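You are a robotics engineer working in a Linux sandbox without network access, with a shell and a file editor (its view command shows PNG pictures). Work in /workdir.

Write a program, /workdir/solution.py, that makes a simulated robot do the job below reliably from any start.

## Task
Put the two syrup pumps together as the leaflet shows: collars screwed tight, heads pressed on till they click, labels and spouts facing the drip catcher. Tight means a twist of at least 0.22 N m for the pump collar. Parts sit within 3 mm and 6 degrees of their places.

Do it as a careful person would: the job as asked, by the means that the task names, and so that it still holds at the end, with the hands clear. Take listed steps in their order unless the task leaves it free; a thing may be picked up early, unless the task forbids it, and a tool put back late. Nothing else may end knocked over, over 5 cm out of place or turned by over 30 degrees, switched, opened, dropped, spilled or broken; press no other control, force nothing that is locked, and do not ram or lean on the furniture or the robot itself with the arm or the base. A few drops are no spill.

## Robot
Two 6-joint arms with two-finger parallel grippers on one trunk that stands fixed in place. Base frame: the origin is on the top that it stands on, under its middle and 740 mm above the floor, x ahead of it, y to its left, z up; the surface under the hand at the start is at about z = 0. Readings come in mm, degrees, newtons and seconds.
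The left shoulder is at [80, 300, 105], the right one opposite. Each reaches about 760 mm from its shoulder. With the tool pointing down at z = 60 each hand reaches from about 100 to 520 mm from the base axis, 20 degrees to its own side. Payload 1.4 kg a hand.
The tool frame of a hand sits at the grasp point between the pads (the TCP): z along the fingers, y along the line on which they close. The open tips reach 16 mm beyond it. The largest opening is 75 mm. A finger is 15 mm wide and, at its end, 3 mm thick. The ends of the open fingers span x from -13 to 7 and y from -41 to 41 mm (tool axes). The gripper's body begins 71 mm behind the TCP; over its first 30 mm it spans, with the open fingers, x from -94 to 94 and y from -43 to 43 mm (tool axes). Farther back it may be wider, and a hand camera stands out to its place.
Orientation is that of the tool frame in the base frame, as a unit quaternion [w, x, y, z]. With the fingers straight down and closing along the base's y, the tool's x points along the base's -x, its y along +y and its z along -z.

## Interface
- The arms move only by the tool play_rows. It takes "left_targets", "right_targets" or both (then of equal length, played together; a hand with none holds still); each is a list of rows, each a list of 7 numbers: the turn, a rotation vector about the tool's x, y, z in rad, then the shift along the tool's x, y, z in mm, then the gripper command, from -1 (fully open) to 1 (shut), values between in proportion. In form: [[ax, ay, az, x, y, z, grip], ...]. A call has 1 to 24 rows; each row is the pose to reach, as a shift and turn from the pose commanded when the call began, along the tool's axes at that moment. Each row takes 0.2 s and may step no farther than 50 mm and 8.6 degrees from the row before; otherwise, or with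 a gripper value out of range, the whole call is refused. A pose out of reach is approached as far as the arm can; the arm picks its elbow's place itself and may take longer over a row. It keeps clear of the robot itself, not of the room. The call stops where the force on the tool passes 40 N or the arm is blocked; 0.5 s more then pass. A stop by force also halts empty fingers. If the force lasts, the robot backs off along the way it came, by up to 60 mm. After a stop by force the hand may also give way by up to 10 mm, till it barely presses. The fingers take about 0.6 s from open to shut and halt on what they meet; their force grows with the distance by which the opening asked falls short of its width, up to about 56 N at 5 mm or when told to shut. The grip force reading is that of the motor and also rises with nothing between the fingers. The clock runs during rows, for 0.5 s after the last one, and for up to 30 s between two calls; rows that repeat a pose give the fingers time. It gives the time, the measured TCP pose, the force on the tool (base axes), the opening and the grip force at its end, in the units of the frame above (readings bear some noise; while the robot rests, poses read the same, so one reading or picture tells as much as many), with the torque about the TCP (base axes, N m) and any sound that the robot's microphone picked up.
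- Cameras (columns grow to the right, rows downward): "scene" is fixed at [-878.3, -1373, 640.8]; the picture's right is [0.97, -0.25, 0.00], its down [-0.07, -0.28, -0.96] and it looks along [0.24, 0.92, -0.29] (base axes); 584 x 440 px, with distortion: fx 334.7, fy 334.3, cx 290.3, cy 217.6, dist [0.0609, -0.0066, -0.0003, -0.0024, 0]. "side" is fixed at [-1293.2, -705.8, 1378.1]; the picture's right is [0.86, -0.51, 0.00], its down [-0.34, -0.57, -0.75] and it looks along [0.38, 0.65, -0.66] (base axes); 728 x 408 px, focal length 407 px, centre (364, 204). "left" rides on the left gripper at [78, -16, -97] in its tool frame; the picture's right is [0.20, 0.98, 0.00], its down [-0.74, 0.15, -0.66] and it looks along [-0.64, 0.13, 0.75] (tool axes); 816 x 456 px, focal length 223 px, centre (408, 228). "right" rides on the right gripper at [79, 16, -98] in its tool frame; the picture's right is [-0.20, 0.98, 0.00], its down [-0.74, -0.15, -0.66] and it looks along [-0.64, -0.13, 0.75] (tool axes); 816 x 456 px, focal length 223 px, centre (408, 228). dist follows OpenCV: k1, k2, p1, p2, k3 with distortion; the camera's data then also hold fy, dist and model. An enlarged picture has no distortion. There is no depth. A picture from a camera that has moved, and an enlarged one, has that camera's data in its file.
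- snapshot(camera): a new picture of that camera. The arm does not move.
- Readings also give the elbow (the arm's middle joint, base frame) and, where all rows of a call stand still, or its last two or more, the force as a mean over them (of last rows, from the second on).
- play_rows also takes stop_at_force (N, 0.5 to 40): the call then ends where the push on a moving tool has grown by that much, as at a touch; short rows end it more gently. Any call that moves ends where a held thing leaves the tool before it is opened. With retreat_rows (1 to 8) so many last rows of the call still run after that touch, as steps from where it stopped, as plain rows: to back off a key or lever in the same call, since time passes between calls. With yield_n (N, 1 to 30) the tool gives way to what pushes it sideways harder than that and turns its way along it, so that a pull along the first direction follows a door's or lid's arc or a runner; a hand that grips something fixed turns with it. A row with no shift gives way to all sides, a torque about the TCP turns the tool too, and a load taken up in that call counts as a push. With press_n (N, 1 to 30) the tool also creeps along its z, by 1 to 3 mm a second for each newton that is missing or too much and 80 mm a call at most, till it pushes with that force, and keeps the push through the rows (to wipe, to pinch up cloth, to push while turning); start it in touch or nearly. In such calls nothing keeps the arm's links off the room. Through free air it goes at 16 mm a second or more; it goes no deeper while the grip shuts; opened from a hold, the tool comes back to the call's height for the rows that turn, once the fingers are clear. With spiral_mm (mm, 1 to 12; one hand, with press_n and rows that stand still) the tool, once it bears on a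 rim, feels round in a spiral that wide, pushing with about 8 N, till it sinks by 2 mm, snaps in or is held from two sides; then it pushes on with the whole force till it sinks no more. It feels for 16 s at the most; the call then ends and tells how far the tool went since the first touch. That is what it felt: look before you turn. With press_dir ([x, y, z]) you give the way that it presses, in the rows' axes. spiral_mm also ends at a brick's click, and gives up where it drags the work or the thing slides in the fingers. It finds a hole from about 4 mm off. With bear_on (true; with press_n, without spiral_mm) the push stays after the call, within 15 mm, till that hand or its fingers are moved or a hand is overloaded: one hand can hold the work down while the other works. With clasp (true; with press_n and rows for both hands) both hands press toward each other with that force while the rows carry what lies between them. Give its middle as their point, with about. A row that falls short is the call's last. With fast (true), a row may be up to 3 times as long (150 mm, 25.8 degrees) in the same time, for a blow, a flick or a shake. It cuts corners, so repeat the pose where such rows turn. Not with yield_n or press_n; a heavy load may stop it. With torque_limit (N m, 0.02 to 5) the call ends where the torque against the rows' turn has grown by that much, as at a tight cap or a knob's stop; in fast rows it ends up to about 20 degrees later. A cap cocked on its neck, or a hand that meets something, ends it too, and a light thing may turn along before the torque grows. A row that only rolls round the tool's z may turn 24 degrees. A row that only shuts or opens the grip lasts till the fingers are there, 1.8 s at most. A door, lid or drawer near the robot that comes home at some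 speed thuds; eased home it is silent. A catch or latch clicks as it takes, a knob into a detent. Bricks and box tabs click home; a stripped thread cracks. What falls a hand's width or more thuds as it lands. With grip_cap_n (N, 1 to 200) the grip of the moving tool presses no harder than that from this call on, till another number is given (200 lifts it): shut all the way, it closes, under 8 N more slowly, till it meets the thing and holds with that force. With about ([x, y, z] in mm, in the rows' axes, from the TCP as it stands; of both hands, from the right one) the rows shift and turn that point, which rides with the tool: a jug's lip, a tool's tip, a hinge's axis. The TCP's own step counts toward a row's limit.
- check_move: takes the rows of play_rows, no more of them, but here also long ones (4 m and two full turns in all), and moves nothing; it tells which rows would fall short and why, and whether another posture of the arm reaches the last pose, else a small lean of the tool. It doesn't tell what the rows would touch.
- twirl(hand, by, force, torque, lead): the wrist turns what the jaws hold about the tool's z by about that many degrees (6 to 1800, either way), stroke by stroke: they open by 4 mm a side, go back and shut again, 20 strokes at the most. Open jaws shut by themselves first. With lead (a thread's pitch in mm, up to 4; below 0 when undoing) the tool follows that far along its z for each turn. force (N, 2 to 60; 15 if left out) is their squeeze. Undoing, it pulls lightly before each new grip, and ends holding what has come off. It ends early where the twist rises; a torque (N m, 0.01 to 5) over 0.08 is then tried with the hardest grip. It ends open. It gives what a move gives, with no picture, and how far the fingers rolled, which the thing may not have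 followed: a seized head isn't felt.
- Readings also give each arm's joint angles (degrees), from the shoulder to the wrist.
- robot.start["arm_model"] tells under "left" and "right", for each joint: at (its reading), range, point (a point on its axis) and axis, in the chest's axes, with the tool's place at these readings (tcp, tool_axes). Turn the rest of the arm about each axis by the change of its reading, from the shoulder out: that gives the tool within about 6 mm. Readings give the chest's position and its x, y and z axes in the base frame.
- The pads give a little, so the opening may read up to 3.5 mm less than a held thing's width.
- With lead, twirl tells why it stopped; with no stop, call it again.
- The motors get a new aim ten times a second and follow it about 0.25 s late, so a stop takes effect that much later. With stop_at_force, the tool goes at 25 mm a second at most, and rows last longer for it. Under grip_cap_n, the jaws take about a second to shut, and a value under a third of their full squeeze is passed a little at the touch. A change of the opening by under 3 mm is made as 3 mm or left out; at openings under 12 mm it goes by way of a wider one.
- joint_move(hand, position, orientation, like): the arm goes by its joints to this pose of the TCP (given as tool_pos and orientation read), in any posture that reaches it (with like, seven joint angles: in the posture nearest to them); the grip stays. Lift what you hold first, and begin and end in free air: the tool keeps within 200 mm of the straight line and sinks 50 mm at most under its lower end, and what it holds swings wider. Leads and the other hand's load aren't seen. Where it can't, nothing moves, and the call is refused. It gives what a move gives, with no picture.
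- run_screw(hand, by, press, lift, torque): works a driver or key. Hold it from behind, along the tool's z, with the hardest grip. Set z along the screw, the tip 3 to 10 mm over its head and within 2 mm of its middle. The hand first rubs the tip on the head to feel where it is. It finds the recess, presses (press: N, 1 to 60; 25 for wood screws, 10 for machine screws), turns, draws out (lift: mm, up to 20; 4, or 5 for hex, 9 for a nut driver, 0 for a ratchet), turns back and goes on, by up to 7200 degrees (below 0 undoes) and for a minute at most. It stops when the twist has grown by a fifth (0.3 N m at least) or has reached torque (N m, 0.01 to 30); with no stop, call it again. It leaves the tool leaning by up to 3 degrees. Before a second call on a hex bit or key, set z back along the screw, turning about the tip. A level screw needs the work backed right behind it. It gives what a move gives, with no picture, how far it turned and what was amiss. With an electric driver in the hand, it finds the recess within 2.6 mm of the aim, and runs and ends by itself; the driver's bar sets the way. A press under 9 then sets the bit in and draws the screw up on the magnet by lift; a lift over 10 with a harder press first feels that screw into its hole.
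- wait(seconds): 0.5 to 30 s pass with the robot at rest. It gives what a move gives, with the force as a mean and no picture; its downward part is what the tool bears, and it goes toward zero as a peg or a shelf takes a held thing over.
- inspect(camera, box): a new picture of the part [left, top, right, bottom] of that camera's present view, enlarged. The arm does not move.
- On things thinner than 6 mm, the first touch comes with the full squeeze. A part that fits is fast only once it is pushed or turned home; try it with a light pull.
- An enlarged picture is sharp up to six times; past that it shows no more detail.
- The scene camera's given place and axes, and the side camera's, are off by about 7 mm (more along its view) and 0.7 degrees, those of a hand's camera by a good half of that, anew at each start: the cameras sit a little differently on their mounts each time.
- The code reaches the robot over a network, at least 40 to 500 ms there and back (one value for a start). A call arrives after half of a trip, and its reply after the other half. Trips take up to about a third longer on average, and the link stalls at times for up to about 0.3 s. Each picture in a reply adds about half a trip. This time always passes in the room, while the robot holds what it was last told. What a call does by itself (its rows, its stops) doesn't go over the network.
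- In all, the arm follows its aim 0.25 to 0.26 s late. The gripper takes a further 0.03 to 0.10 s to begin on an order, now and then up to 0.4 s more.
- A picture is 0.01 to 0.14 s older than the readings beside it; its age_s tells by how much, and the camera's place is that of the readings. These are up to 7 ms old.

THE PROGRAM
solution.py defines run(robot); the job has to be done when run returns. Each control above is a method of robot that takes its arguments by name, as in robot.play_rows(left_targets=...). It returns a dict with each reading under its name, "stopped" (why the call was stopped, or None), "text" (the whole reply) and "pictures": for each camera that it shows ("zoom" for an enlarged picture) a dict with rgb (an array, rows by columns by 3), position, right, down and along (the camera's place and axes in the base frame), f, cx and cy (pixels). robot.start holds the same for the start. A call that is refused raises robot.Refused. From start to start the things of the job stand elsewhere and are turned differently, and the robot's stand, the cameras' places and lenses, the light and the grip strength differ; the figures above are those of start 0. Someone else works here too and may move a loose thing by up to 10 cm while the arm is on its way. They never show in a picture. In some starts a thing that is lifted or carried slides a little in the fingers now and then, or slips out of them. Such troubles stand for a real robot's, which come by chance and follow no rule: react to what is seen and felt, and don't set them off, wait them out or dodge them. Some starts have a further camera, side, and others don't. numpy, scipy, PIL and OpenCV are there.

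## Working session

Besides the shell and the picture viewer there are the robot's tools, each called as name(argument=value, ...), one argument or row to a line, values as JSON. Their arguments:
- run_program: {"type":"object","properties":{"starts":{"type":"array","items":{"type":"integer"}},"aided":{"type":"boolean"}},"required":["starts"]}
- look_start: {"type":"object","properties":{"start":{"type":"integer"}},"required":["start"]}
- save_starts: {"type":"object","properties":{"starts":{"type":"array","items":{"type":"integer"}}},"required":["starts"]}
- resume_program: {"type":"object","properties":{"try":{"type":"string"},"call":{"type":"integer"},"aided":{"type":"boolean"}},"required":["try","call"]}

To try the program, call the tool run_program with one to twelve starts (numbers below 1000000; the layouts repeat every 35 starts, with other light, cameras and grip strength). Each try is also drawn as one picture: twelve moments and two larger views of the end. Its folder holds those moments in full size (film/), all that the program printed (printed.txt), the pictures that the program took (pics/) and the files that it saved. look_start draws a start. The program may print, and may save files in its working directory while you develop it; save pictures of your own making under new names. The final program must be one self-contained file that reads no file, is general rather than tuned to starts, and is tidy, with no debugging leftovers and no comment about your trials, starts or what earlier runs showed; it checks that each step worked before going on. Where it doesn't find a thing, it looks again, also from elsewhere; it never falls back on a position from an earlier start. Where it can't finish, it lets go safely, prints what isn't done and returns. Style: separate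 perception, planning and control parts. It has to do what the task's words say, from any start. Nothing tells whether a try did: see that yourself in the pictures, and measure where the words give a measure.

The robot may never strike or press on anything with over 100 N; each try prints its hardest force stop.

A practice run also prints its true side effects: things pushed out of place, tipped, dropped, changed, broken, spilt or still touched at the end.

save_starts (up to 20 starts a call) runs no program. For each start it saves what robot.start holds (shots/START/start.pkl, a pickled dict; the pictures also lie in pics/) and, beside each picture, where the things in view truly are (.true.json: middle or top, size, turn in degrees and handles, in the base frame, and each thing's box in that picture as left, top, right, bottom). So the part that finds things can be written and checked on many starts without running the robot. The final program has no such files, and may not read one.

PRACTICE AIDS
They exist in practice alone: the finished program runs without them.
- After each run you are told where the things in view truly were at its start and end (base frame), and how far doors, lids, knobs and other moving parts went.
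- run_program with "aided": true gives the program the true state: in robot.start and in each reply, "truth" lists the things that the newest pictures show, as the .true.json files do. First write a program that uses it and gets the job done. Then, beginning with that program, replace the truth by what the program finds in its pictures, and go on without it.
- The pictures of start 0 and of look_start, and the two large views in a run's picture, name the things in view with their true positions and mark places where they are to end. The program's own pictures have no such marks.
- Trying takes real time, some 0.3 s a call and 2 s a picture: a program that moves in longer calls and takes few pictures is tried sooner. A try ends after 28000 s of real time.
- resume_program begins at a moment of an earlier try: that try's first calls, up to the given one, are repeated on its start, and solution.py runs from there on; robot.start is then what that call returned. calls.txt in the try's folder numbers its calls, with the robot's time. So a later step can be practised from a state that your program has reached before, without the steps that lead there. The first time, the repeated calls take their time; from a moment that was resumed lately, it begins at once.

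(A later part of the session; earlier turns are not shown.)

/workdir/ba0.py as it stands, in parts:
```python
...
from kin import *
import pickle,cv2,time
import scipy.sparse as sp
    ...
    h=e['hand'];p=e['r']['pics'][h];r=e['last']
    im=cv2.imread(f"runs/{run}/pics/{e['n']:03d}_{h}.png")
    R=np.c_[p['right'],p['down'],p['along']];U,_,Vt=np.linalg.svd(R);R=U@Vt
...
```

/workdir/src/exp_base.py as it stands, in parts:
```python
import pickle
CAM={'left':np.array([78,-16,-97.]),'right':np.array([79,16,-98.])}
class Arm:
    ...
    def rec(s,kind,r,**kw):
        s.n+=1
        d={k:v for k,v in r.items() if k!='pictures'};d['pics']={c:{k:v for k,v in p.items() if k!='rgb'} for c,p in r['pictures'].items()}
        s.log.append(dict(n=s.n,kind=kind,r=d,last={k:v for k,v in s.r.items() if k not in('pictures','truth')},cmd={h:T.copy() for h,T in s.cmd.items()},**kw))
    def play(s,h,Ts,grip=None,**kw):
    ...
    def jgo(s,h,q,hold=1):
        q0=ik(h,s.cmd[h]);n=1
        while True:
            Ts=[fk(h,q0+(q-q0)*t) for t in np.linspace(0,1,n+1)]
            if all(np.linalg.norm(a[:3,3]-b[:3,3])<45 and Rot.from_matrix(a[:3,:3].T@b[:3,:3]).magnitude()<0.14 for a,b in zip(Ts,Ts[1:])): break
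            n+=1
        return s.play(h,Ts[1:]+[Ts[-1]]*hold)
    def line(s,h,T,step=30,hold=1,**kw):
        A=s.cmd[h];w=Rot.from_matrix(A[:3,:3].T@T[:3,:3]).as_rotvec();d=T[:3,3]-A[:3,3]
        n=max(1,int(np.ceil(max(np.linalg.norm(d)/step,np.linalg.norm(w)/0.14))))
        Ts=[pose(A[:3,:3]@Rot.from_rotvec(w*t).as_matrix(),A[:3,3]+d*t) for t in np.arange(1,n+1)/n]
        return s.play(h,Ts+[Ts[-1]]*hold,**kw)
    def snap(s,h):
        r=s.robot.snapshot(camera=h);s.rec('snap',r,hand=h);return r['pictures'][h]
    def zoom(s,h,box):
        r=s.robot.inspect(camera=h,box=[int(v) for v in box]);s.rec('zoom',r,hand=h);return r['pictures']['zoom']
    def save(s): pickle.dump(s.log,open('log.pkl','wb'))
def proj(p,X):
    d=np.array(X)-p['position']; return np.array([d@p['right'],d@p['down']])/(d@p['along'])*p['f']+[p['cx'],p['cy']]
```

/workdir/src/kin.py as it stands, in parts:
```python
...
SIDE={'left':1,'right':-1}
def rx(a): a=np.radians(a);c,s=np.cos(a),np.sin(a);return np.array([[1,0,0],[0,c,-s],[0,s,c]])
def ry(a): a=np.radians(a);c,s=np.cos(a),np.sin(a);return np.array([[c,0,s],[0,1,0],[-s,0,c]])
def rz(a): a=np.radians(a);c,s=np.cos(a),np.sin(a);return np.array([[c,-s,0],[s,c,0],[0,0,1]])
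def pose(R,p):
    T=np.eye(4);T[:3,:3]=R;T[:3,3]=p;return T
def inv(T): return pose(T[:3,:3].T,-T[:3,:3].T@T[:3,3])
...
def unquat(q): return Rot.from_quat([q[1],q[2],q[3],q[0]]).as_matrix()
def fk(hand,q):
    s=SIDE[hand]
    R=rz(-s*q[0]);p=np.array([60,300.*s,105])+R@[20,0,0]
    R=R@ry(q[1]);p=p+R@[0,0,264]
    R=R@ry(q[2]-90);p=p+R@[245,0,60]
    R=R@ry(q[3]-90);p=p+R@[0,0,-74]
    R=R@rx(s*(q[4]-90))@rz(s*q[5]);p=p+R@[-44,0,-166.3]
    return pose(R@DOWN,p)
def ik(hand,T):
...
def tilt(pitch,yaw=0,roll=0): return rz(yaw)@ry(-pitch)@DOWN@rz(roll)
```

```bash
cd /workdir; df -h . | tail -1; ls runs/006_start1/pics | wc -l
python3 - <<'E'
s=open('src/exp_base.py').read()
s=s.replace("import pickle","import pickle,cv2")
s=s.replace("        s.log.append(","        for c,p in r['pictures'].items(): cv2.imwrite(f'im{s.n:04d}.png',p['rgb'][...,::-1])\n        s.log.append(")
open('src/exp_base.py','w').write(s)
E
cat > exp1.py <<'E'
def safe(h,q):
    T=fk(h,q);s=SIDE[h]
    pts=np.array([[0,40,16],[0,-40,16],[100,0,-97],[-94,43,-71],[-94,-43,-71],[0,60,-71],[0,-60,-71],[-44,0,-166]])@T[:3,:3].T+T[:3,3]
    if pts[:,2].min()<150: return False
    if ((pts[:,0]>440)&(pts[:,2]<300)).any(): return False
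    if (pts[:,1]*s<70).any(): return False
    return True
def run(robot):
    A=Arm(robot);rng=np.random.default_rng(0)
    for h in SIDE: A.line(h,pose(tilt(20),[330,300*SIDE[h],220]))
    for h in SIDE:
        s=SIDE[h];n=0;home=ik(h,A.cmd[h])
        while n<22:
            q=rng.uniform([-30,-30,30,20,35,-115],[60,40,130,86,145,115]);T=fk(h,q)
            look=T[:3,:3]@[-.64,.13*s,.75]
            if look[2]>-0.15 or look[0]<-0.0 or look[1]*s>0.4: continue
            q0=ik(h,A.cmd[h])
            if not all(safe(h,q0+(q-q0)*t) for t in np.linspace(0,1,15)): continue
            A.jgo(h,q);p=A.snap(h);n+=1
            c=[]
            for t in robot.start['truth']:
                if not any(k in t['name'] for k in('pump','jar','stand','drip')): continue
                X=np.array(t['centre']);d=(X-p['position'])@p['along'];u=proj(p,X)
                if d>50 and 60<u[0]<756 and 40<u[1]<420 and not(u[1]>170 and 200<u[0]<620): c.append((d*rng.uniform(1,1.6),u,max(t['size'])*223/d))
            c.sort(key=lambda a:a[0])
            for d,u,w in c[:2]:
                w=max(45,w*0.65+15);A.zoom(h,[max(0,u[0]-w*1.79),max(0,u[1]-w),min(816,u[0]+w*1.79),min(456,u[1]+w)])
        A.jgo(h,home)
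    A.jgo('left',np.array([10,0,80,70,45,90.]))
    for T in (pose(tilt(20),[330,-200,220]),pose(tilt(20,0,90),[330,-200,220]),pose(tilt(20,0,-90),[330,-200,220])):
        A.line('right',T);p=A.snap('left');u=proj(p,T[:3,3]-T[:3,2]*100);w=90
        A.zoom('left',[max(0,u[0]-w*1.79),max(0,u[1]-w),min(816,u[0]+w*1.79),min(456,u[1]+w)])
    A.save()
E
python3 - <<'E'
import sys;sys.path.insert(0,'src')
from kin import *
best=[]
rng=np.random.default_rng(0)
for i in range(40000):
    q=rng.uniform([-30,-30,30,20,35,-115],[60,40,130,86,145,115]);T=fk('left',q)
    C=T[:3,:3]@[78,-16,-97]+T[:3,3];d=np.array([300,-200,310])-C;d/=np.linalg.norm(d)
    if T[2,3]>200 and T[0,3]<400 and T[1,3]>120: best.append((d@T[:3,:3]@[-.2,.13,.97],q))
best.sort(key=lambda a:-a[0]);print(best[:2]);q=best[0][1].round()
s=open('exp1.py').read().replace('np.array([10,0,80,70,45,90.])','np.array(%s)'%q.tolist());open('exp1.py','w').write(s);print(fk('left',q))
E
cat src/kin.py src/exp_base.py exp1.py > solution.py
```

```text
/dev/vda        252G  1.6G   80G   2% /
104
[(np.float64(0.9932197179377795), array([ 59.78, -29.35,  70.44,  80.53,  78.51, -60.71])), (np.float64(0.9929088976971809), array([  18.49,  -28.85,   81.12,   76.91,   43.88, -111.61]))]
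[[  0.69   0.68   0.25 167.02]
 [  0.53  -0.23  -0.82 126.72]
 [ -0.5    0.69  -0.52 412.47]
 [  0.     0.     0.     1.  ]]
```

run_program(
  starts=[1,6],
  aided=true,
)

```text
start 1: the program ran to its end; ended at 224 s after 179 calls; force stops 0; side effects: none; picture: runs/007_start1/film.png
truly, at the start (base frame, mm): syrup stand middle [500.0, -159.0, 24.0], turned 9.0 degrees; drip catcher middle [287.0, -76.0, 9.0], turned 170.0 degrees; brown sugar jar middle [173.0, 96.0, 67.0], turned -126.0 degrees; pump barrel middle [347.0, 237.0, 14.0], turned 91.0 degrees; pump spring middle [364.0, 24.0, 15.0], turned 170.0 degrees; pump plunger middle [307.0, 218.0, 46.0], turned -85.0 degrees; honey jar middle [483.0, -324.0, 67.0], turned 110.0 degrees; pump barrel middle [188.0, -190.0, 11.0], turned -50.0 degrees; pump spring middle [370.0, -222.0, 15.0], turned -3.0 degrees; pump collar middle [402.0, 312.0, 16.0], turned 72.0 degrees; pump head middle [205.0, 360.0, 14.0], turned 173.0 degrees; pump collar middle [366.0, -309.0, 16.0], turned -176.0 degrees; pump head middle [399.0, 115.0, 14.0], turned 40.0 degrees; parts drainer middle [295.0, -270.0, 24.0], turned -90.0 degrees; parts drainer middle [305.0, 246.0, 24.0], turned -85.0 degrees; leaflet middle [561.0, 181.0, 133.0], turned -86.0 degrees
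truly, at the end (base frame, mm): syrup stand middle [500.0, -159.0, 24.0], turned 9.0 degrees; drip catcher middle [287.0, -76.0, 9.0], turned 170.0 degrees; brown sugar jar middle [173.0, 96.0, 67.0], turned -126.0 degrees; pump barrel middle [347.0, 237.0, 14.0], turned 91.0 degrees; pump spring middle [364.0, 24.0, 15.0], turned 170.0 degrees; pump plunger middle [307.0, 218.0, 46.0], turned -85.0 degrees; honey jar middle [483.0, -324.0, 67.0], turned 110.0 degrees; pump barrel middle [188.0, -190.0, 11.0], turned -50.0 degrees; pump spring middle [370.0, -222.0, 15.0], turned -3.0 degrees; pump plunger middle [295.0, -242.0, 46.0], turned -90.0 degrees; pump collar middle [402.0, 312.0, 16.0], turned 72.0 degrees; pump head middle [205.0, 360.0, 14.0], turned 173.0 degrees; pump collar middle [366.0, -309.0, 16.0], turned -176.0 degrees; pump head middle [399.0, 115.0, 14.0], turned 40.0 degrees; parts drainer middle [295.0, -270.0, 24.0], turned -90.0 degrees; long divider middle [281.0, -550.0, 24.0], turned -90.0 degrees

start 6: the program ran to its end; ended at 296 s after 187 calls; force stops 0; side effects: none; picture: runs/007_start6/film.png
truly, at the start (base frame, mm): syrup stand middle [370.0, -20.0, 24.0], turned -88.0 degrees; drip catcher middle [178.0, 14.0, 9.0], turned -173.0 degrees; brown sugar jar middle [383.0, 164.0, 67.0], turned -115.0 degrees; pump barrel middle [150.0, 139.0, 11.0], turned 27.0 degrees; pump spring middle [364.0, 313.0, 15.0], turned -163.0 degrees; honey jar middle [415.0, -239.0, 67.0], turned 6.0 degrees; pump barrel middle [174.0, -273.0, 11.0], turned 174.0 degrees; pump spring middle [429.0, -141.0, 15.0], turned 38.0 degrees; pump plunger middle [299.0, -221.0, 46.0], turned -92.0 degrees; pump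 collar middle [415.0, 307.0, 16.0], turned -85.0 degrees; pump head middle [183.0, 258.0, 14.0], turned -91.0 degrees; pump collar middle [406.0, -328.0, 16.0], turned 56.0 degrees; pump head middle [136.0, -133.0, 14.0], turned -135.0 degrees; parts drainer middle [299.0, -248.0, 24.0], turned -92.0 degrees; parts drainer middle [295.0, 230.0, 24.0], turned -90.0 degrees; long divider middle [281.0, -550.0, 24.0], turned -90.0 degrees
truly, at the end (base frame, mm): syrup stand middle [370.0, -20.0, 24.0], turned -88.0 degrees; drip catcher middle [178.0, 14.0, 9.0], turned -173.0 degrees; brown sugar jar middle [383.0, 164.0, 67.0], turned -115.0 degrees; pump barrel middle [150.0, 139.0, 11.0], turned 27.0 degrees; pump spring middle [364.0, 313.0, 15.0], turned -163.0 degrees; pump plunger middle [295.0, 202.0, 46.0], turned -90.0 degrees; honey jar middle [415.0, -239.0, 67.0], turned 6.0 degrees; pump barrel middle [174.0, -273.0, 11.0], turned 174.0 degrees; pump spring middle [429.0, -141.0, 15.0], turned 38.0 degrees; pump plunger middle [299.0, -221.0, 46.0], turned -92.0 degrees; pump collar middle [415.0, 307.0, 16.0], turned -85.0 degrees; pump head middle [183.0, 258.0, 14.0], turned -91.0 degrees; pump collar middle [406.0, -328.0, 16.0], turned 56.0 degrees; pump head middle [136.0, -133.0, 14.0], turned -135.0 degrees; parts drainer middle [299.0, -248.0, 24.0], turned -92.0 degrees; leaflet middle [591.0, 57.0, 133.0], turned -92.0 degrees
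```

```bash
cd /workdir; ls runs/007_start1 | wc -l; sed -i "s#pics/{e\['n'\]:03d}_{h}.png#im{e['n']:04d}.png#" ba0.py; (python3 ba0.py 007_start1; python3 ba0.py 007_start6; python3 ba1.py 007_start1;python3 ba1.py 007_start6 | head -1) 2>&1 | tail -40 | cut -c1-220
```

```text
123
left [[0.2018, -0.7385, -0.6433, 78.9551], [0.9794, 0.1521, 0.1326, -15.5742], [-0.0, -0.6568, 0.7541, -97.1556], [0.0, 0.0, 0.0, 1.0]] 0.28159440876561964 223.0
right [[-0.204, -0.738, -0.6432, 78.632], [0.979, -0.1537, -0.1341, 17.8647], [0.0001, -0.6571, 0.7538, -98.7356], [0.0, 0.0, 0.0, 1.0]] 0.2839906629737813 223.0
pairs 606 36.3882212638855
4550 22340
left [[0.204, -0.7383, -0.6429, 78.8492], [0.979, 0.154, 0.1337, -15.6242], [0.0003, -0.6567, 0.7542, -97.2347], [0.0, 0.0, 0.0, 1.0]] 0.2621879988683581 223.0
right [[-0.2024, -0.7389, -0.6428, 78.49], [0.9793, -0.1525, -0.133, 17.8522], [0.0003, -0.6564, 0.7544, -98.746], [0.0, 0.0, 0.0, 1.0]] 0.269757258829275 223.0
pairs 736 27.965158462524414
3988 21326
median 0.2520894405950866 0.8099820948970456
l 258 [   1.  -19.   75.   73.   61. -102.] [-0.63  0.97 -0.68] [-3.  -3.4  0.2] [ 0.26  0.49 -1.19  1.53 -0.73  0.27]
l 132 [ 21.  -3.  93.  59.  73. -46.] [-0.64  1.31 -0.64] [-4.1 -2.9  2.4] [ 0.1   0.49 -1.33  1.82 -1.19  0.07]
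l 417 [  9. -21.  96.  69.  54.  44.] [-1.    0.56 -0.48] [-1.2 -3.3  6.7] [ 0.29  0.73 -1.65  0.96 -0.99  0.59]
l 628 [-16. -14.  76.  76. 107. -52.] [-1.72  0.04 -1.06] [ 1.7 -7.  -0.2] [ 0.58  0.58 -1.42  1.56 -1.54  0.77]
l 237 [   9.   10.   65.   50.  101. -108.] [-0.67  1.15 -0.81] [-1.6 -1.8 -1.6] [-0.18  0.38 -1.23  1.9  -1.29  0.1 ]
l 281 [ 37. -12.  52.  75. 101. -81.] [ 0.35  1.22 -1.45] [-3.  -6.2 -3.7] [ 1.03  0.62 -0.88  1.48 -0.59  0.23]
l 624 [   3.  -17.   99.   21.  121. -113.] [-0.39  0.82 -1.52] [ 2.9 -4.3 -1. ] [ 0.16  0.3  -0.86  1.41 -1.43  0.11]
l 326 [  13.  -27.  104.   72.  141. -107.] [-1.24  0.73 -0.49] [ 0.2 -2.9 -1.1] [ 0.35  0.6  -1.22  1.75 -1.25  0.9 ]
l 267 [-13.  -4.  96.  80. 124. -95.] [-1.94 -0.14  0.62] [-2.9 -3.5  1.2] [-0.2   0.11 -1.42  2.05 -1.86  0.77]
l 479 [ -8. -14.  92.  28.  59.  95.] [-0.57  0.39 -1.11] [-1.3 -3.   4.3] [ 0.06  0.67 -1.64  1.33 -1.15  0.21]
l 655 [-14.  15.  51.  44.  36.  95.] [-0.8   0.44 -1.01] [-2.  -1.9  5.5] [ 0.03  1.26 -3.04  2.   -1.15  0.49]
r 520 [  1. -19.  77.  80. 112. -32.] [-0.79 -0.55  0.36] [ 1.  -3.   1.1] [-0.58 -0.6   0.85 -1.29 -0.05 -1.33]
r 446 [ -5. -19. 102.  56.  51.  24.] [-1.14 -1.15 -0.39] [ 1.9  0.8 -3.9] [ 0.88 -0.88  1.55 -2.11  1.62  0.33]
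r 538 [-7.  1. 83. 40. 38. 88.] [-1.11 -0.85 -0.64] [ 0.3  5.3 -3.6] [ 1.19 -1.01  1.77 -1.93  2.08  0.27]
r 170 [ 50. -29. 112.  74. 106.  18.] [-0.65 -1.83  0.62] [ 4.3  0.7 -0.7] [ 0.76 -0.21  0.72 -1.35  1.74 -0.61]
r 255 [-28.  11.  65.  70. 124. -88.] [0.05 0.35 0.79] [ 1.2 -0.7 -2.2] [-0.13 -0.3   0.95 -0.87 -0.41 -1.  ]
r 203 [ -4. -13. 104.  79.  57.  48.] [-1.4  -1.23  0.76] [-1.5  2.  -5.1] [ 1.3  -1.14  1.48 -1.8   1.41  0.31]
r 197 [-25.  26.  47.  82. 110. -34.] [-0.36  0.11  0.96] [ 0.3 -1.1 -2.9] [-0.06 -1.14  2.72 -2.03 -0.1  -1.15]
r 415 [-25.  -5.  86.  58.  45.  51.] [-1.24 -0.48 -0.25] [ 0.6  2.  -5.1] [ 0.77 -1.11  2.08 -2.07  1.38  0.22]
r 229 [ 29. -11.  79.  82.  82. -48.] [-0.58 -1.52  0.34] [ 4.1  2.1 -0.4] [ 0.8  -0.24  0.86 -1.62  1.32 -0.26]
r 288 [ -3.  26.  39.  61. 128. -76.] [-0.55  0.28  0.34] [0.3 0.4 1.4] [ 0.1  -0.11  0.13 -0.25  0.13 -0.77]
r 493 [ 19. -11.  64.  85. 140. -96.] [-0.68 -0.19  0.28] [1.1 0.4 2.3] [ 0.11 -0.06  0.11 -0.7   0.42 -0.92]
l 410 [ 60. -29.  70.  81.  79. -61.] [ 0.88  0.98 -1.03] [-4.6 -0.6 -4.5] [ 0.92  0.11  0.12  0.96 -0.31  0.3 ]
l 405 [ 60. -29.  70.  81.  79. -61.] [ 0.87  0.98 -1.03] [-5.   0.6 -4.7] [ 0.66 -0.1   0.22  1.09 -0.53  0.16]
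median 0.2656912904267038 0.7795648504173309
```

```bash
cd /workdir; cat > fit1.py <<'E'
import sys;sys.path.insert(0,'src')
from kin import *
import pickle
from scipy.optimize import least_squares
def links(hand,q):
    s=SIDE[hand];o=[];a=[]
    R=rz(-s*q[0]);o.append(np.array([60,300.*s,105]));a.append(np.array([0,0,-s]));p=o[0]+R@[20,0,0]
    o.append(p);a.append(R[:,1]);R=R@ry(q[1]);p=p+R@[0,0,264]
    o.append(p);a.append(R[:,1]);R=R@ry(q[2]-90);p=p+R@[245,0,60]
    o.append(p);a.append(R[:,1]);R=R@ry(q[3]-90);p=p+R@[0,0,-74]
    o.append(p);a.append(R[:,0]*s);R=R@rx(s*(q[4]-90));o.append(p);a.append(R[:,2]*s);R=R@rz(s*q[5])
    return np.array(o),np.array(a),R
def grav(h,q):
    o,a,R=links(h,q)
    cm=[((o[1]+o[2])/2,1.2,1),((o[2]+o[3])/2,1.0,2),((o[3]+o[4])/2,0.45,3),(o[4],0.35,4),(o[4]+R@[-15,0,-60],0.7,5)]
    return np.array([sum(m*9.81e-3*np.cross(c-o[j],[0,0,-1])@a[j] for c,m,k in cm if k>=j) for j in range(6)])
def exp6(v): return pose(Rot.from_rotvec(np.radians(v[:3])).as_matrix(),v[3:])
for run in sys.argv[1:]:
    V,X=pickle.load(open(f'pics/ba_{run}.pkl','rb'))
    for i,v in enumerate(V):
        v['g']=grav(v['h'],v['q']);pv=V[i-1]['q'] if i and V[i-1]['h']==v['h'] else ik(v['h'],pose(tilt(20),[330,300*SIDE[v['h']],220]))
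        v['dir']=np.sign(v['q']-pv)
    V=[v for v in V[:44] if v['cnt']>150]
    MT={h:np.mean([inv(v['M'])@v['T'] for v in V if v['h']==h],0) for h in SIDE}
    for mode in ('','g','gd','gs','gsd'):
        def res(p,ret=False):
            G=exp6(p[:6]);out=[]
            for v in V:
                k=7+(v['h']=='right')*30;a=p[k:k+30]
                q=v['q']+a[:6]+('g' in mode)*a[12:18]*v['g']+('d' in mode)*a[18:24]*v['dir']*(np.abs(v['g'])<.1 if 's' in mode else 1)+('s' in mode)*a[24:30]*np.tanh(v['g']/0.05)
                T=G@fk(v['h'],q)@MT[v['h']]@exp6(a[6:12]);T[:3,3]*=1+p[6]
                out.append(np.r_[np.degrees(Rot.from_matrix(T[:3,:3]@v['Tt'][:3,:3].T).as_rotvec()),T[:3,3]-v['Tt'][:3,3]])
            out=np.array(out)
            if ret: return out
            return np.r_[(out/[.1,.1,.1,.7,.7,.7]).ravel(),p*0.3]
        r=least_squares(res,np.zeros(67),loss='soft_l1');o=res(r.x,True)
        print(run,mode,'rms',o.std(0),'gauge',r.x[:7])
        if mode in('g','gsd'):
            for k in (7,37): print(r.x[k:k+30].reshape(5,6)[:3 if mode=='g' else 5].round(2).tolist())
E
python3 fit1.py 007_start1 007_start6
```

```text
007_start1  rms [0.15 0.19 0.16 1.03 0.88 0.51] gauge [ 0.52 -0.77 -0.45  3.79  4.42 -0.27 -0.  ]
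007_start1 g rms [0.07 0.1  0.13 0.68 0.78 0.36] gauge [ 0.47 -0.94 -0.45  5.59  4.09  1.86 -0.01]
[[-0.75, 0.11, 0.13, 0.38, -1.76, 0.85], [0.04, -0.61, 0.15, -0.57, -0.45, -0.67], [0.0, 0.05, 0.05, 0.35, 1.12, 0.8]]
[[0.72, 0.3, -0.78, -0.22, 1.08, -1.51], [-0.28, -0.38, 0.39, -0.95, -3.65, 2.73], [0.0, 0.06, 0.12, 0.33, 0.99, 1.04]]
007_start1 gd rms [0.07 0.09 0.07 0.64 0.72 0.36] gauge [ 0.46 -0.98 -0.46  5.28  4.07  1.72 -0.01]
007_start1 gs rms [0.05 0.07 0.12 0.44 0.53 0.34] gauge [ 0.47 -0.92 -0.46  5.52  4.05  2.17 -0.01]
007_start1 gsd rms [0.04 0.06 0.07 0.35 0.4  0.34] gauge [ 0.46 -0.95 -0.46  5.18  4.06  2.04 -0.01]
[[-0.75, -0.2, 0.2, 0.24, -1.78, 0.86], [0.04, -0.63, 0.17, -0.59, -0.34, -0.6], [-0.0, 0.05, 0.01, 0.37, 0.79, 0.48], [-0.11, -0.0, 0.0, -0.0, -0.09, -0.04], [-0.0, 0.35, 0.2, 0.05, 0.08, -0.02]]
[[0.72, 0.39, -0.35, -0.28, 1.08, -1.49], [-0.3, -0.36, 0.38, -0.93, -3.57, 2.71], [0.0, 0.05, 0.11, 0.33, 0.9, 0.97], [-0.1, 0.0, 0.0, -0.0, -0.02, -0.02], [0.0, 0.02, -0.35, -0.03, 0.03, -0.04]]
007_start6  rms [0.2  0.25 0.2  1.66 1.05 0.87] gauge [ -0.75   1.52   0.43 -15.82  -4.04   4.16   0.  ]
007_start6 g rms [0.17 0.15 0.17 1.16 1.07 0.55] gauge [ -0.74   1.39   0.49 -13.77  -4.29   6.21   0.  ]
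[[1.12, -0.18, -0.11, -3.03, 0.41, -3.03], [0.15, 0.52, -0.05, 1.26, 3.9, -2.57], [-0.0, 0.06, 0.11, 0.19, 1.47, -0.7]]
[[-0.59, -0.16, 0.65, -1.04, 0.53, -1.88], [-0.01, 0.15, -0.18, -0.77, -2.7, -0.14], [-0.0, 0.05, 0.08, 0.19, -0.32, -0.04]]
007_start6 gd rms [0.16 0.14 0.11 1.06 1.04 0.55] gauge [ -0.72   1.35   0.54 -13.91  -4.09   6.25   0.  ]
007_start6 gs rms [0.16 0.12 0.17 1.03 1.07 0.53] gauge [ -0.74   1.41   0.49 -14.    -4.23   6.46   0.  ]
007_start6 gsd rms [0.16 0.11 0.1  1.06 0.99 0.55] gauge [ -0.72   1.35   0.54 -14.18  -4.09   6.14   0.  ]
[[1.17, -0.31, 0.1, -1.58, 0.39, -2.97], [0.18, 0.5, -0.06, 1.23, 3.68, -2.31], [-0.0, 0.06, 0.04, 0.27, 1.8, -2.83], [-0.15, -0.26, -0.0, -0.0, -0.03, -0.04], [0.0, 0.26, 0.1, -1.58, -0.13, 0.19]]
[[-0.64, -0.2, 0.38, -0.58, 0.5, -1.88], [0.04, 0.12, -0.19, -0.78, -2.53, -0.4], [0.0, 0.04, 0.06, 0.27, -1.4, 1.45], [-0.07, -0.0, -0.0, -0.0, 0.08, -0.02], [0.0, 0.11, 0.38, -0.58, 0.3, -0.17]]
```

```bash
cd /workdir
cat > mont.py <<'E'
import cv2,numpy as np,sys
def mont(ims,out,cols=4,w=408,labels=None):
    ims=[cv2.resize(i,(w,int(w*i.shape[0]/i.shape[1])),interpolation=cv2.INTER_AREA) for i in ims]
    H=max(i.shape[0] for i in ims);rows=(len(ims)+cols-1)//cols;W=np.zeros((rows*H,cols*w,3),np.uint8)
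    for k,i in enumerate(ims):
        i=i.copy()
        if labels: cv2.putText(i,str(labels[k]),(2,14),0,0.5,(0,255,255),1)
        W[k//cols*H:k//cols*H+i.shape[0],k%cols*w:k%cols*w+w]=i
    cv2.imwrite(out,W)
E
python3 - <<'E'
import pickle,cv2
from mont import *
L=pickle.load(open('runs/007_start1/log.pkl','rb'))
n=[e['n'] for e in L if e['kind']=='zoom']
mont([cv2.imread(f'runs/007_start1/im{k:04d}.png') for k in n],'pics/a.png',8,230,n)
E
```

```text
(no output)
```

View /workdir/pics/a.png

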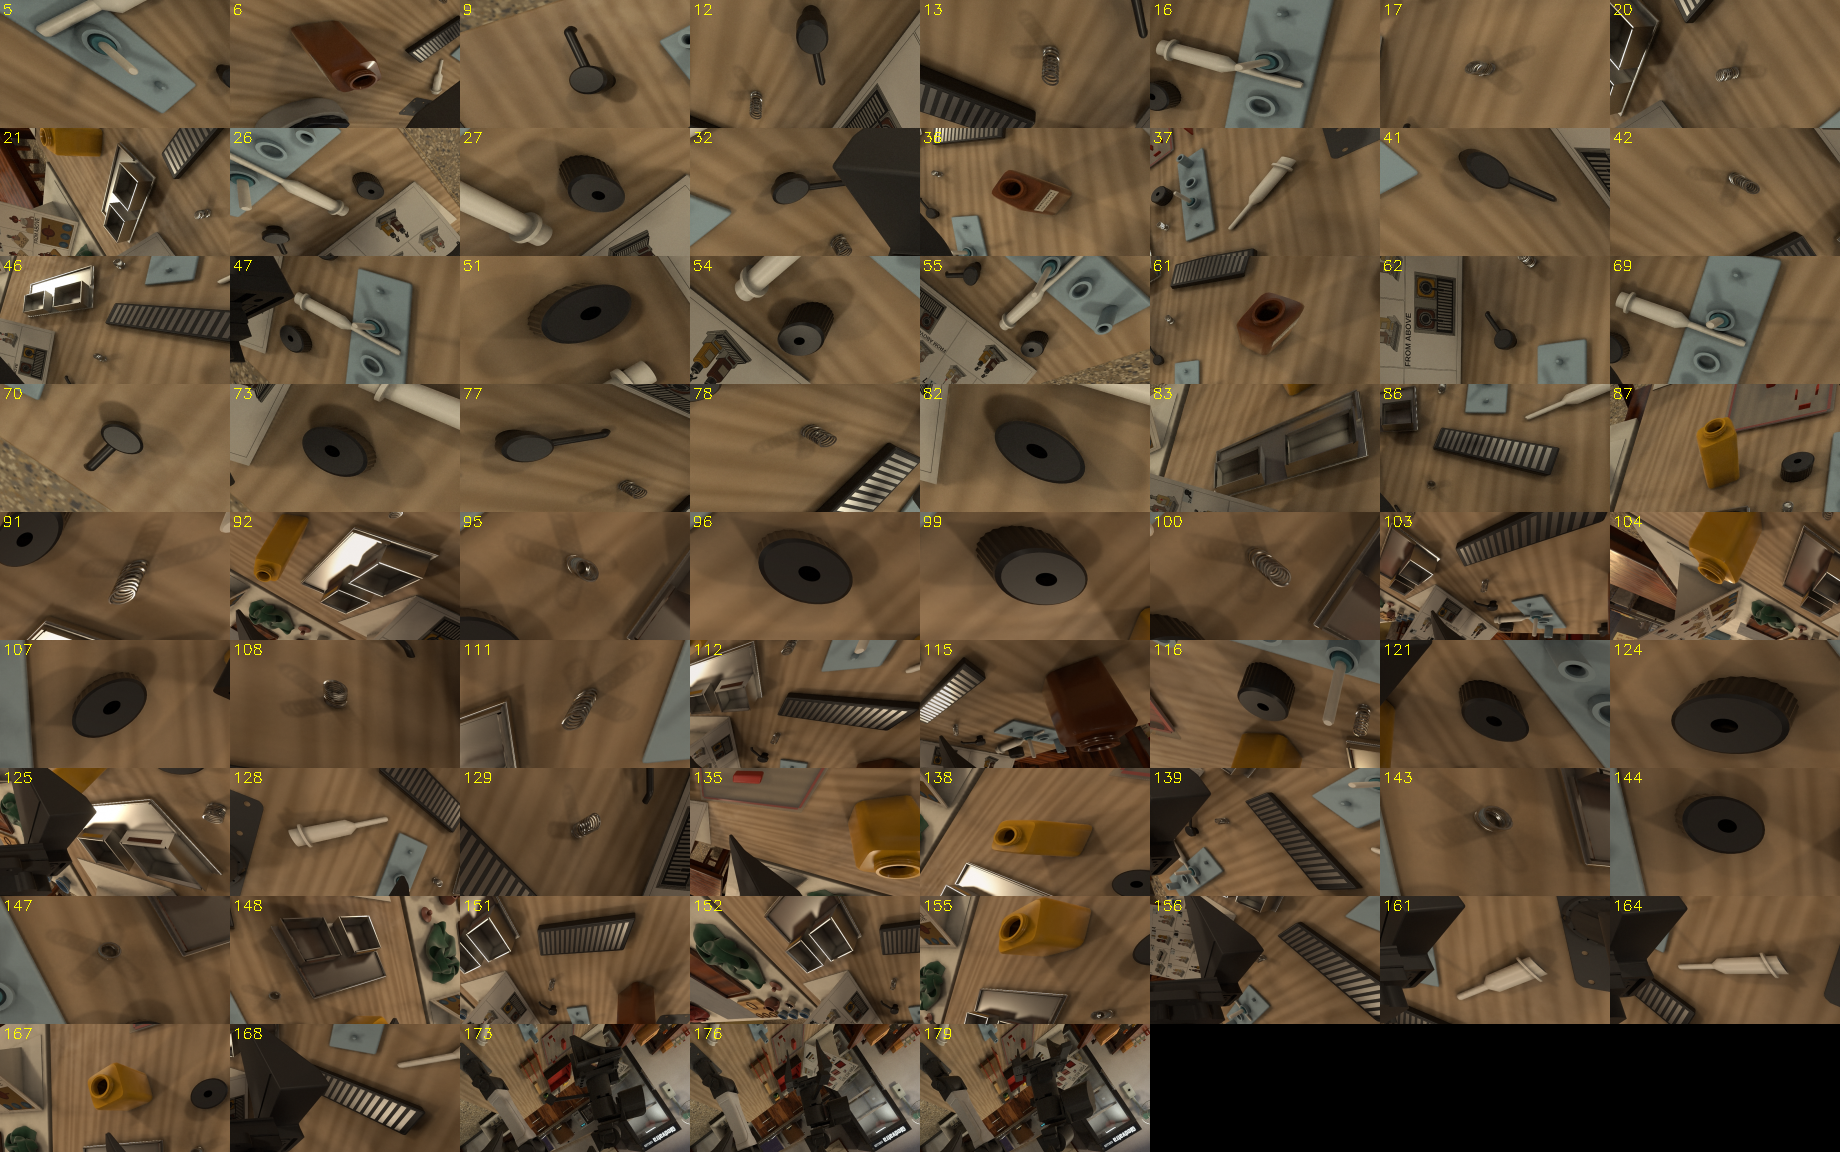

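```bash
cd /workdir; python3 - <<'E'
import pickle,cv2
from mont import *
n=[173,176,179,148,125,69]
mont([cv2.convertScaleAbs(cv2.imread(f'runs/007_start1/im{k:04d}.png'),alpha=1.8) for k in n],'pics/a.png',2,816,n)
E
```

```text
(no output)
```

View /workdir/pics/a.png

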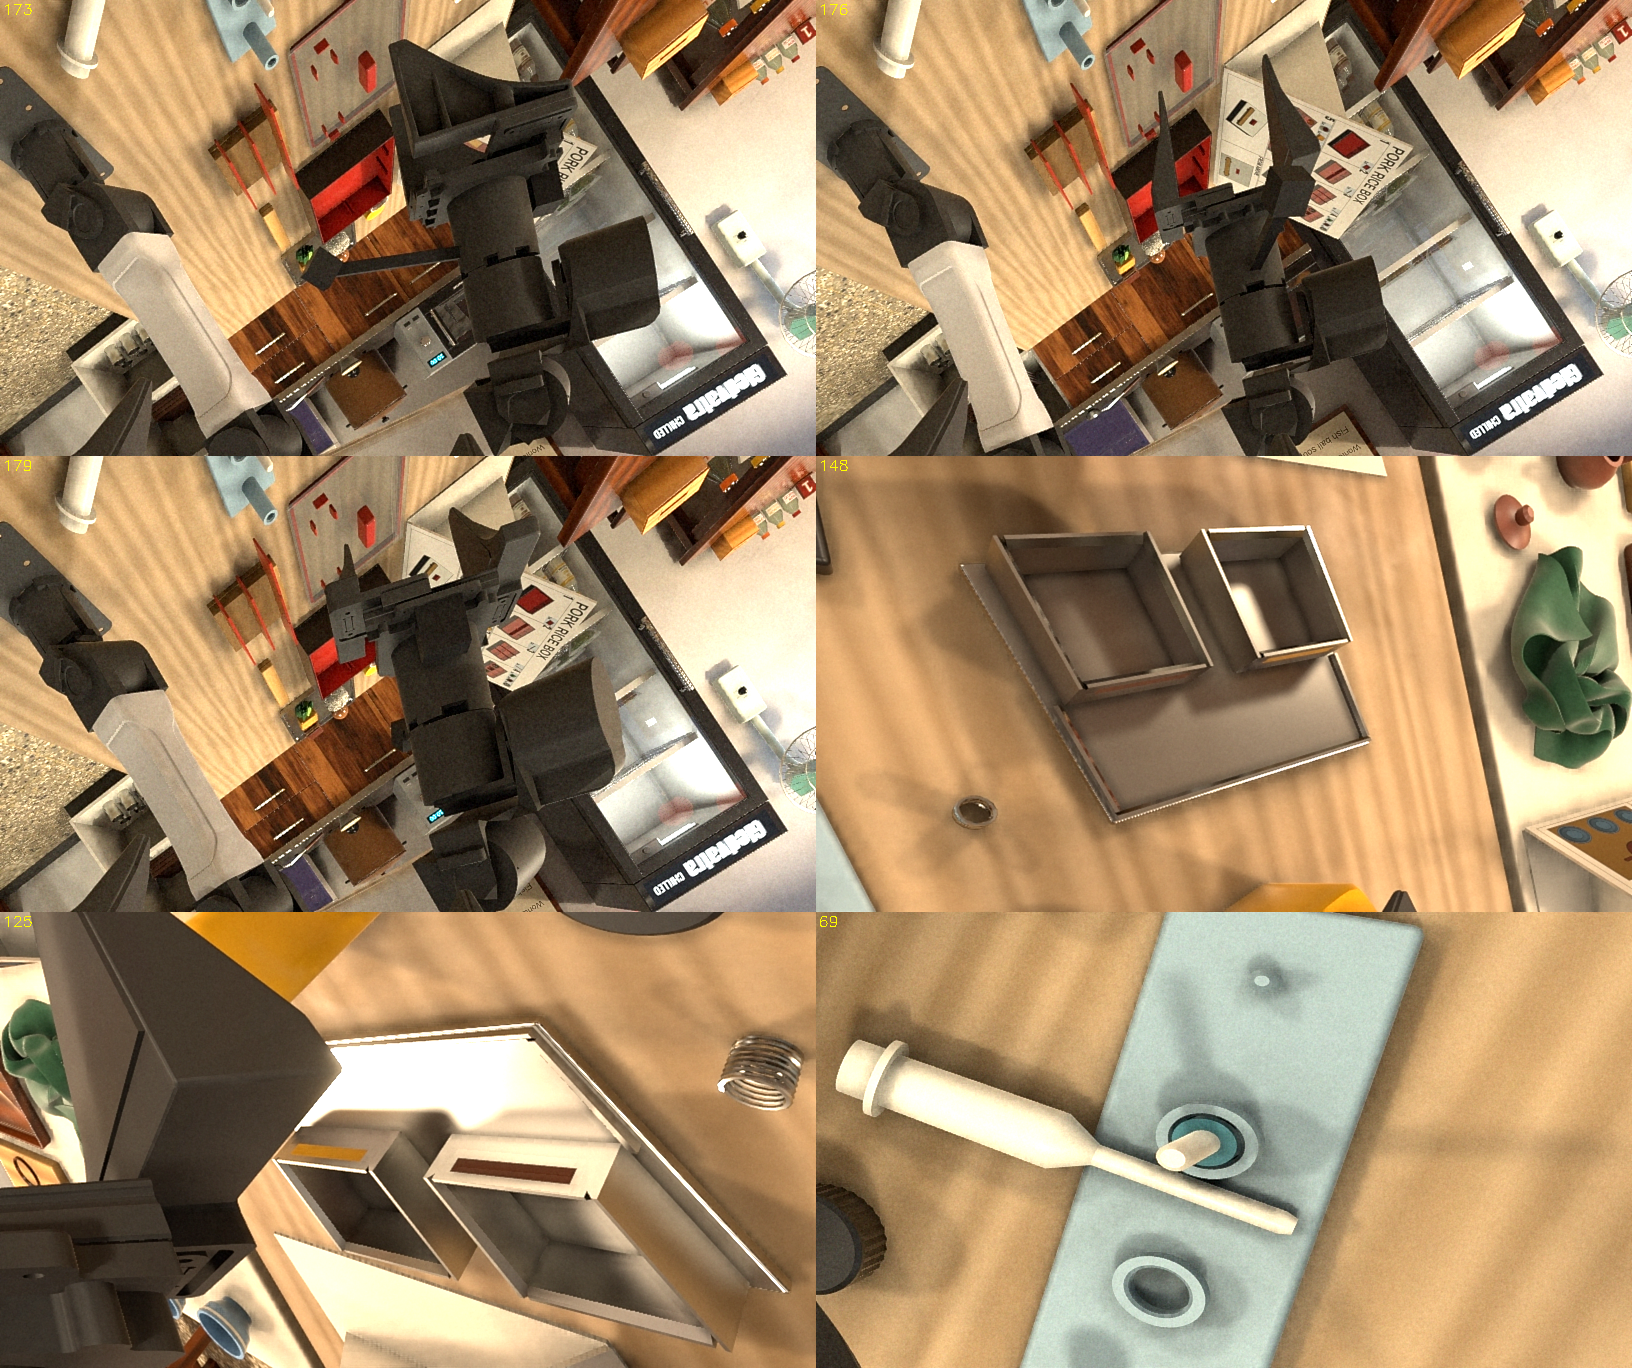

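```bash
cd /workdir; python3 - <<'E'
import sys;sys.path.insert(0,'src')
from kin import *
import pickle,cv2
from mont import *
ims=[]
for s in range(20):
    d=pickle.load(open(f'shots/{s}/start.pkl','rb'));o=[]
    for h in SIDE:
        p=d['pictures'][h];M=pose(unquat(d[h+'_orientation']),d[h+'_tool_pos']);T=pose(np.c_[p['right'],p['down'],p['along']],p['position']);X=inv(M)@T
        o.append(f"{X[:3,3].round(1)} {X[:3,2]} f{p['f']} {p['rgb'].shape[:2]} {p.get('dist','')} z{M[2,3]:.0f}")
    print(s,*o,list(d['pictures'])[3:])
    ims.append(d['pictures']['left']['rgb'][::-1,::-1,::-1])
mont(ims[4:],'pics/a.png',4,408,list(range(4,20)))
E
```

```text
0 [ 77.9 -15.5 -96.5] [-0.64  0.13  0.75] f223.0 (456, 816)  z112 [ 78.2  17.7 -98.9] [-0.64 -0.13  0.75] f223.0 (456, 816)  z128 ['side']
1 [ 79.  -15.7 -97.2] [-0.64  0.13  0.75] f223.0 (456, 816)  z126 [ 78.3  17.6 -98.9] [-0.64 -0.13  0.75] f223.0 (456, 816)  z122 ['side']
2 [ 78.8 -15.9 -97.2] [-0.64  0.13  0.75] f223.0 (456, 816)  z107 [ 78.7  17.9 -99. ] [-0.64 -0.13  0.75] f223.0 (456, 816)  z121 ['side']
3 [ 79.2 -15.6 -97.4] [-0.64  0.13  0.75] f223.0 (456, 816)  z132 [ 78.5  17.8 -99. ] [-0.64 -0.13  0.76] f223.0 (456, 816)  z127 ['side']
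4 [ 78.8 -15.7 -97.4] [-0.64  0.13  0.76] f223.0 (456, 816)  z116 [ 78.5  17.7 -98.7] [-0.64 -0.13  0.75] f223.0 (456, 816)  z122 ['side']
5 [ 78.7 -15.7 -97.3] [-0.64  0.13  0.76] f223.0 (456, 816)  z125 [ 78.2  17.8 -99.3] [-0.64 -0.13  0.76] f223.0 (456, 816)  z122 ['side']
6 [ 78.8 -15.6 -97.1] [-0.64  0.13  0.75] f223.0 (456, 816)  z121 [ 78.4  17.9 -98.9] [-0.64 -0.13  0.75] f223.0 (456, 816)  z126 ['side']
7 [ 79.1 -15.6 -97. ] [-0.64  0.13  0.75] f223.0 (456, 816)  z125 [ 78.9  17.8 -98.5] [-0.64 -0.14  0.75] f223.0 (456, 816)  z121 ['side']
8 [ 78.6 -15.7 -97. ] [-0.64  0.13  0.75] f223.0 (456, 816)  z126 [ 78.5  17.9 -99.2] [-0.64 -0.13  0.75] f223.0 (456, 816)  z121 ['side']
9 [ 78.8 -15.8 -97.1] [-0.64  0.13  0.75] f223.0 (456, 816)  z110 [ 78.5  18.  -98.7] [-0.64 -0.13  0.75] f223.0 (456, 816)  z120 ['side']
10 [ 78.6 -15.6 -96.9] [-0.64  0.13  0.75] f223.0 (456, 816)  z128 [ 78.8  17.9 -98.7] [-0.64 -0.14  0.75] f223.0 (456, 816)  z125 ['side']
11 [ 78.7 -15.8 -97. ] [-0.64  0.14  0.75] f223.0 (456, 816)  z119 [ 78.7  17.9 -98.8] [-0.64 -0.13  0.75] f223.0 (456, 816)  z124 ['side']
12 [ 79.  -15.8 -97.1] [-0.64  0.13  0.75] f223.0 (456, 816)  z129 [ 78.4  17.7 -98.9] [-0.64 -0.13  0.75] f223.0 (456, 816)  z124 ['side']
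13 [ 78.8 -15.6 -97.3] [-0.64  0.13  0.76] f223.0 (456, 816)  z126 [ 78.4  17.7 -98.8] [-0.64 -0.13  0.75] f223.0 (456, 816)  z122 ['side']
14 [ 78.9 -15.8 -97.3] [-0.64  0.14  0.75] f223.0 (456, 816)  z128 [ 78.4  17.8 -98.8] [-0.64 -0.13  0.76] f223.0 (456, 816)  z122 ['side']
15 [ 78.9 -15.8 -97.2] [-0.64  0.13  0.75] f223.0 (456, 816)  z122 [ 78.2  17.9 -99. ] [-0.64 -0.13  0.75] f223.0 (456, 816)  z122 ['side']
16 [ 79.  -15.6 -97.3] [-0.64  0.13  0.75] f223.0 (456, 816)  z116 [ 78.5  17.8 -98.7] [-0.64 -0.13  0.75] f223.0 (456, 816)  z121 ['side']
17 [ 78.8 -15.6 -96.9] [-0.64  0.13  0.75] f223.0 (456, 816)  z134 [ 78.6  17.9 -98.8] [-0.64 -0.13  0.75] f223.0 (456, 816)  z121 ['side']
18 [ 79.  -15.7 -97.3] [-0.64  0.13  0.75] f223.0 (456, 816)  z115 [ 78.1  17.9 -98.6] [-0.64 -0.13  0.76] f223.0 (456, 816)  z121 ['side']
19 [ 78.7 -15.6 -97. ] [-0.64  0.13  0.75] f223.0 (456, 816)  z118 [ 78.5  17.6 -98.6] [-0.64 -0.13  0.75] f223.0 (456, 816)  z122 ['side']
```

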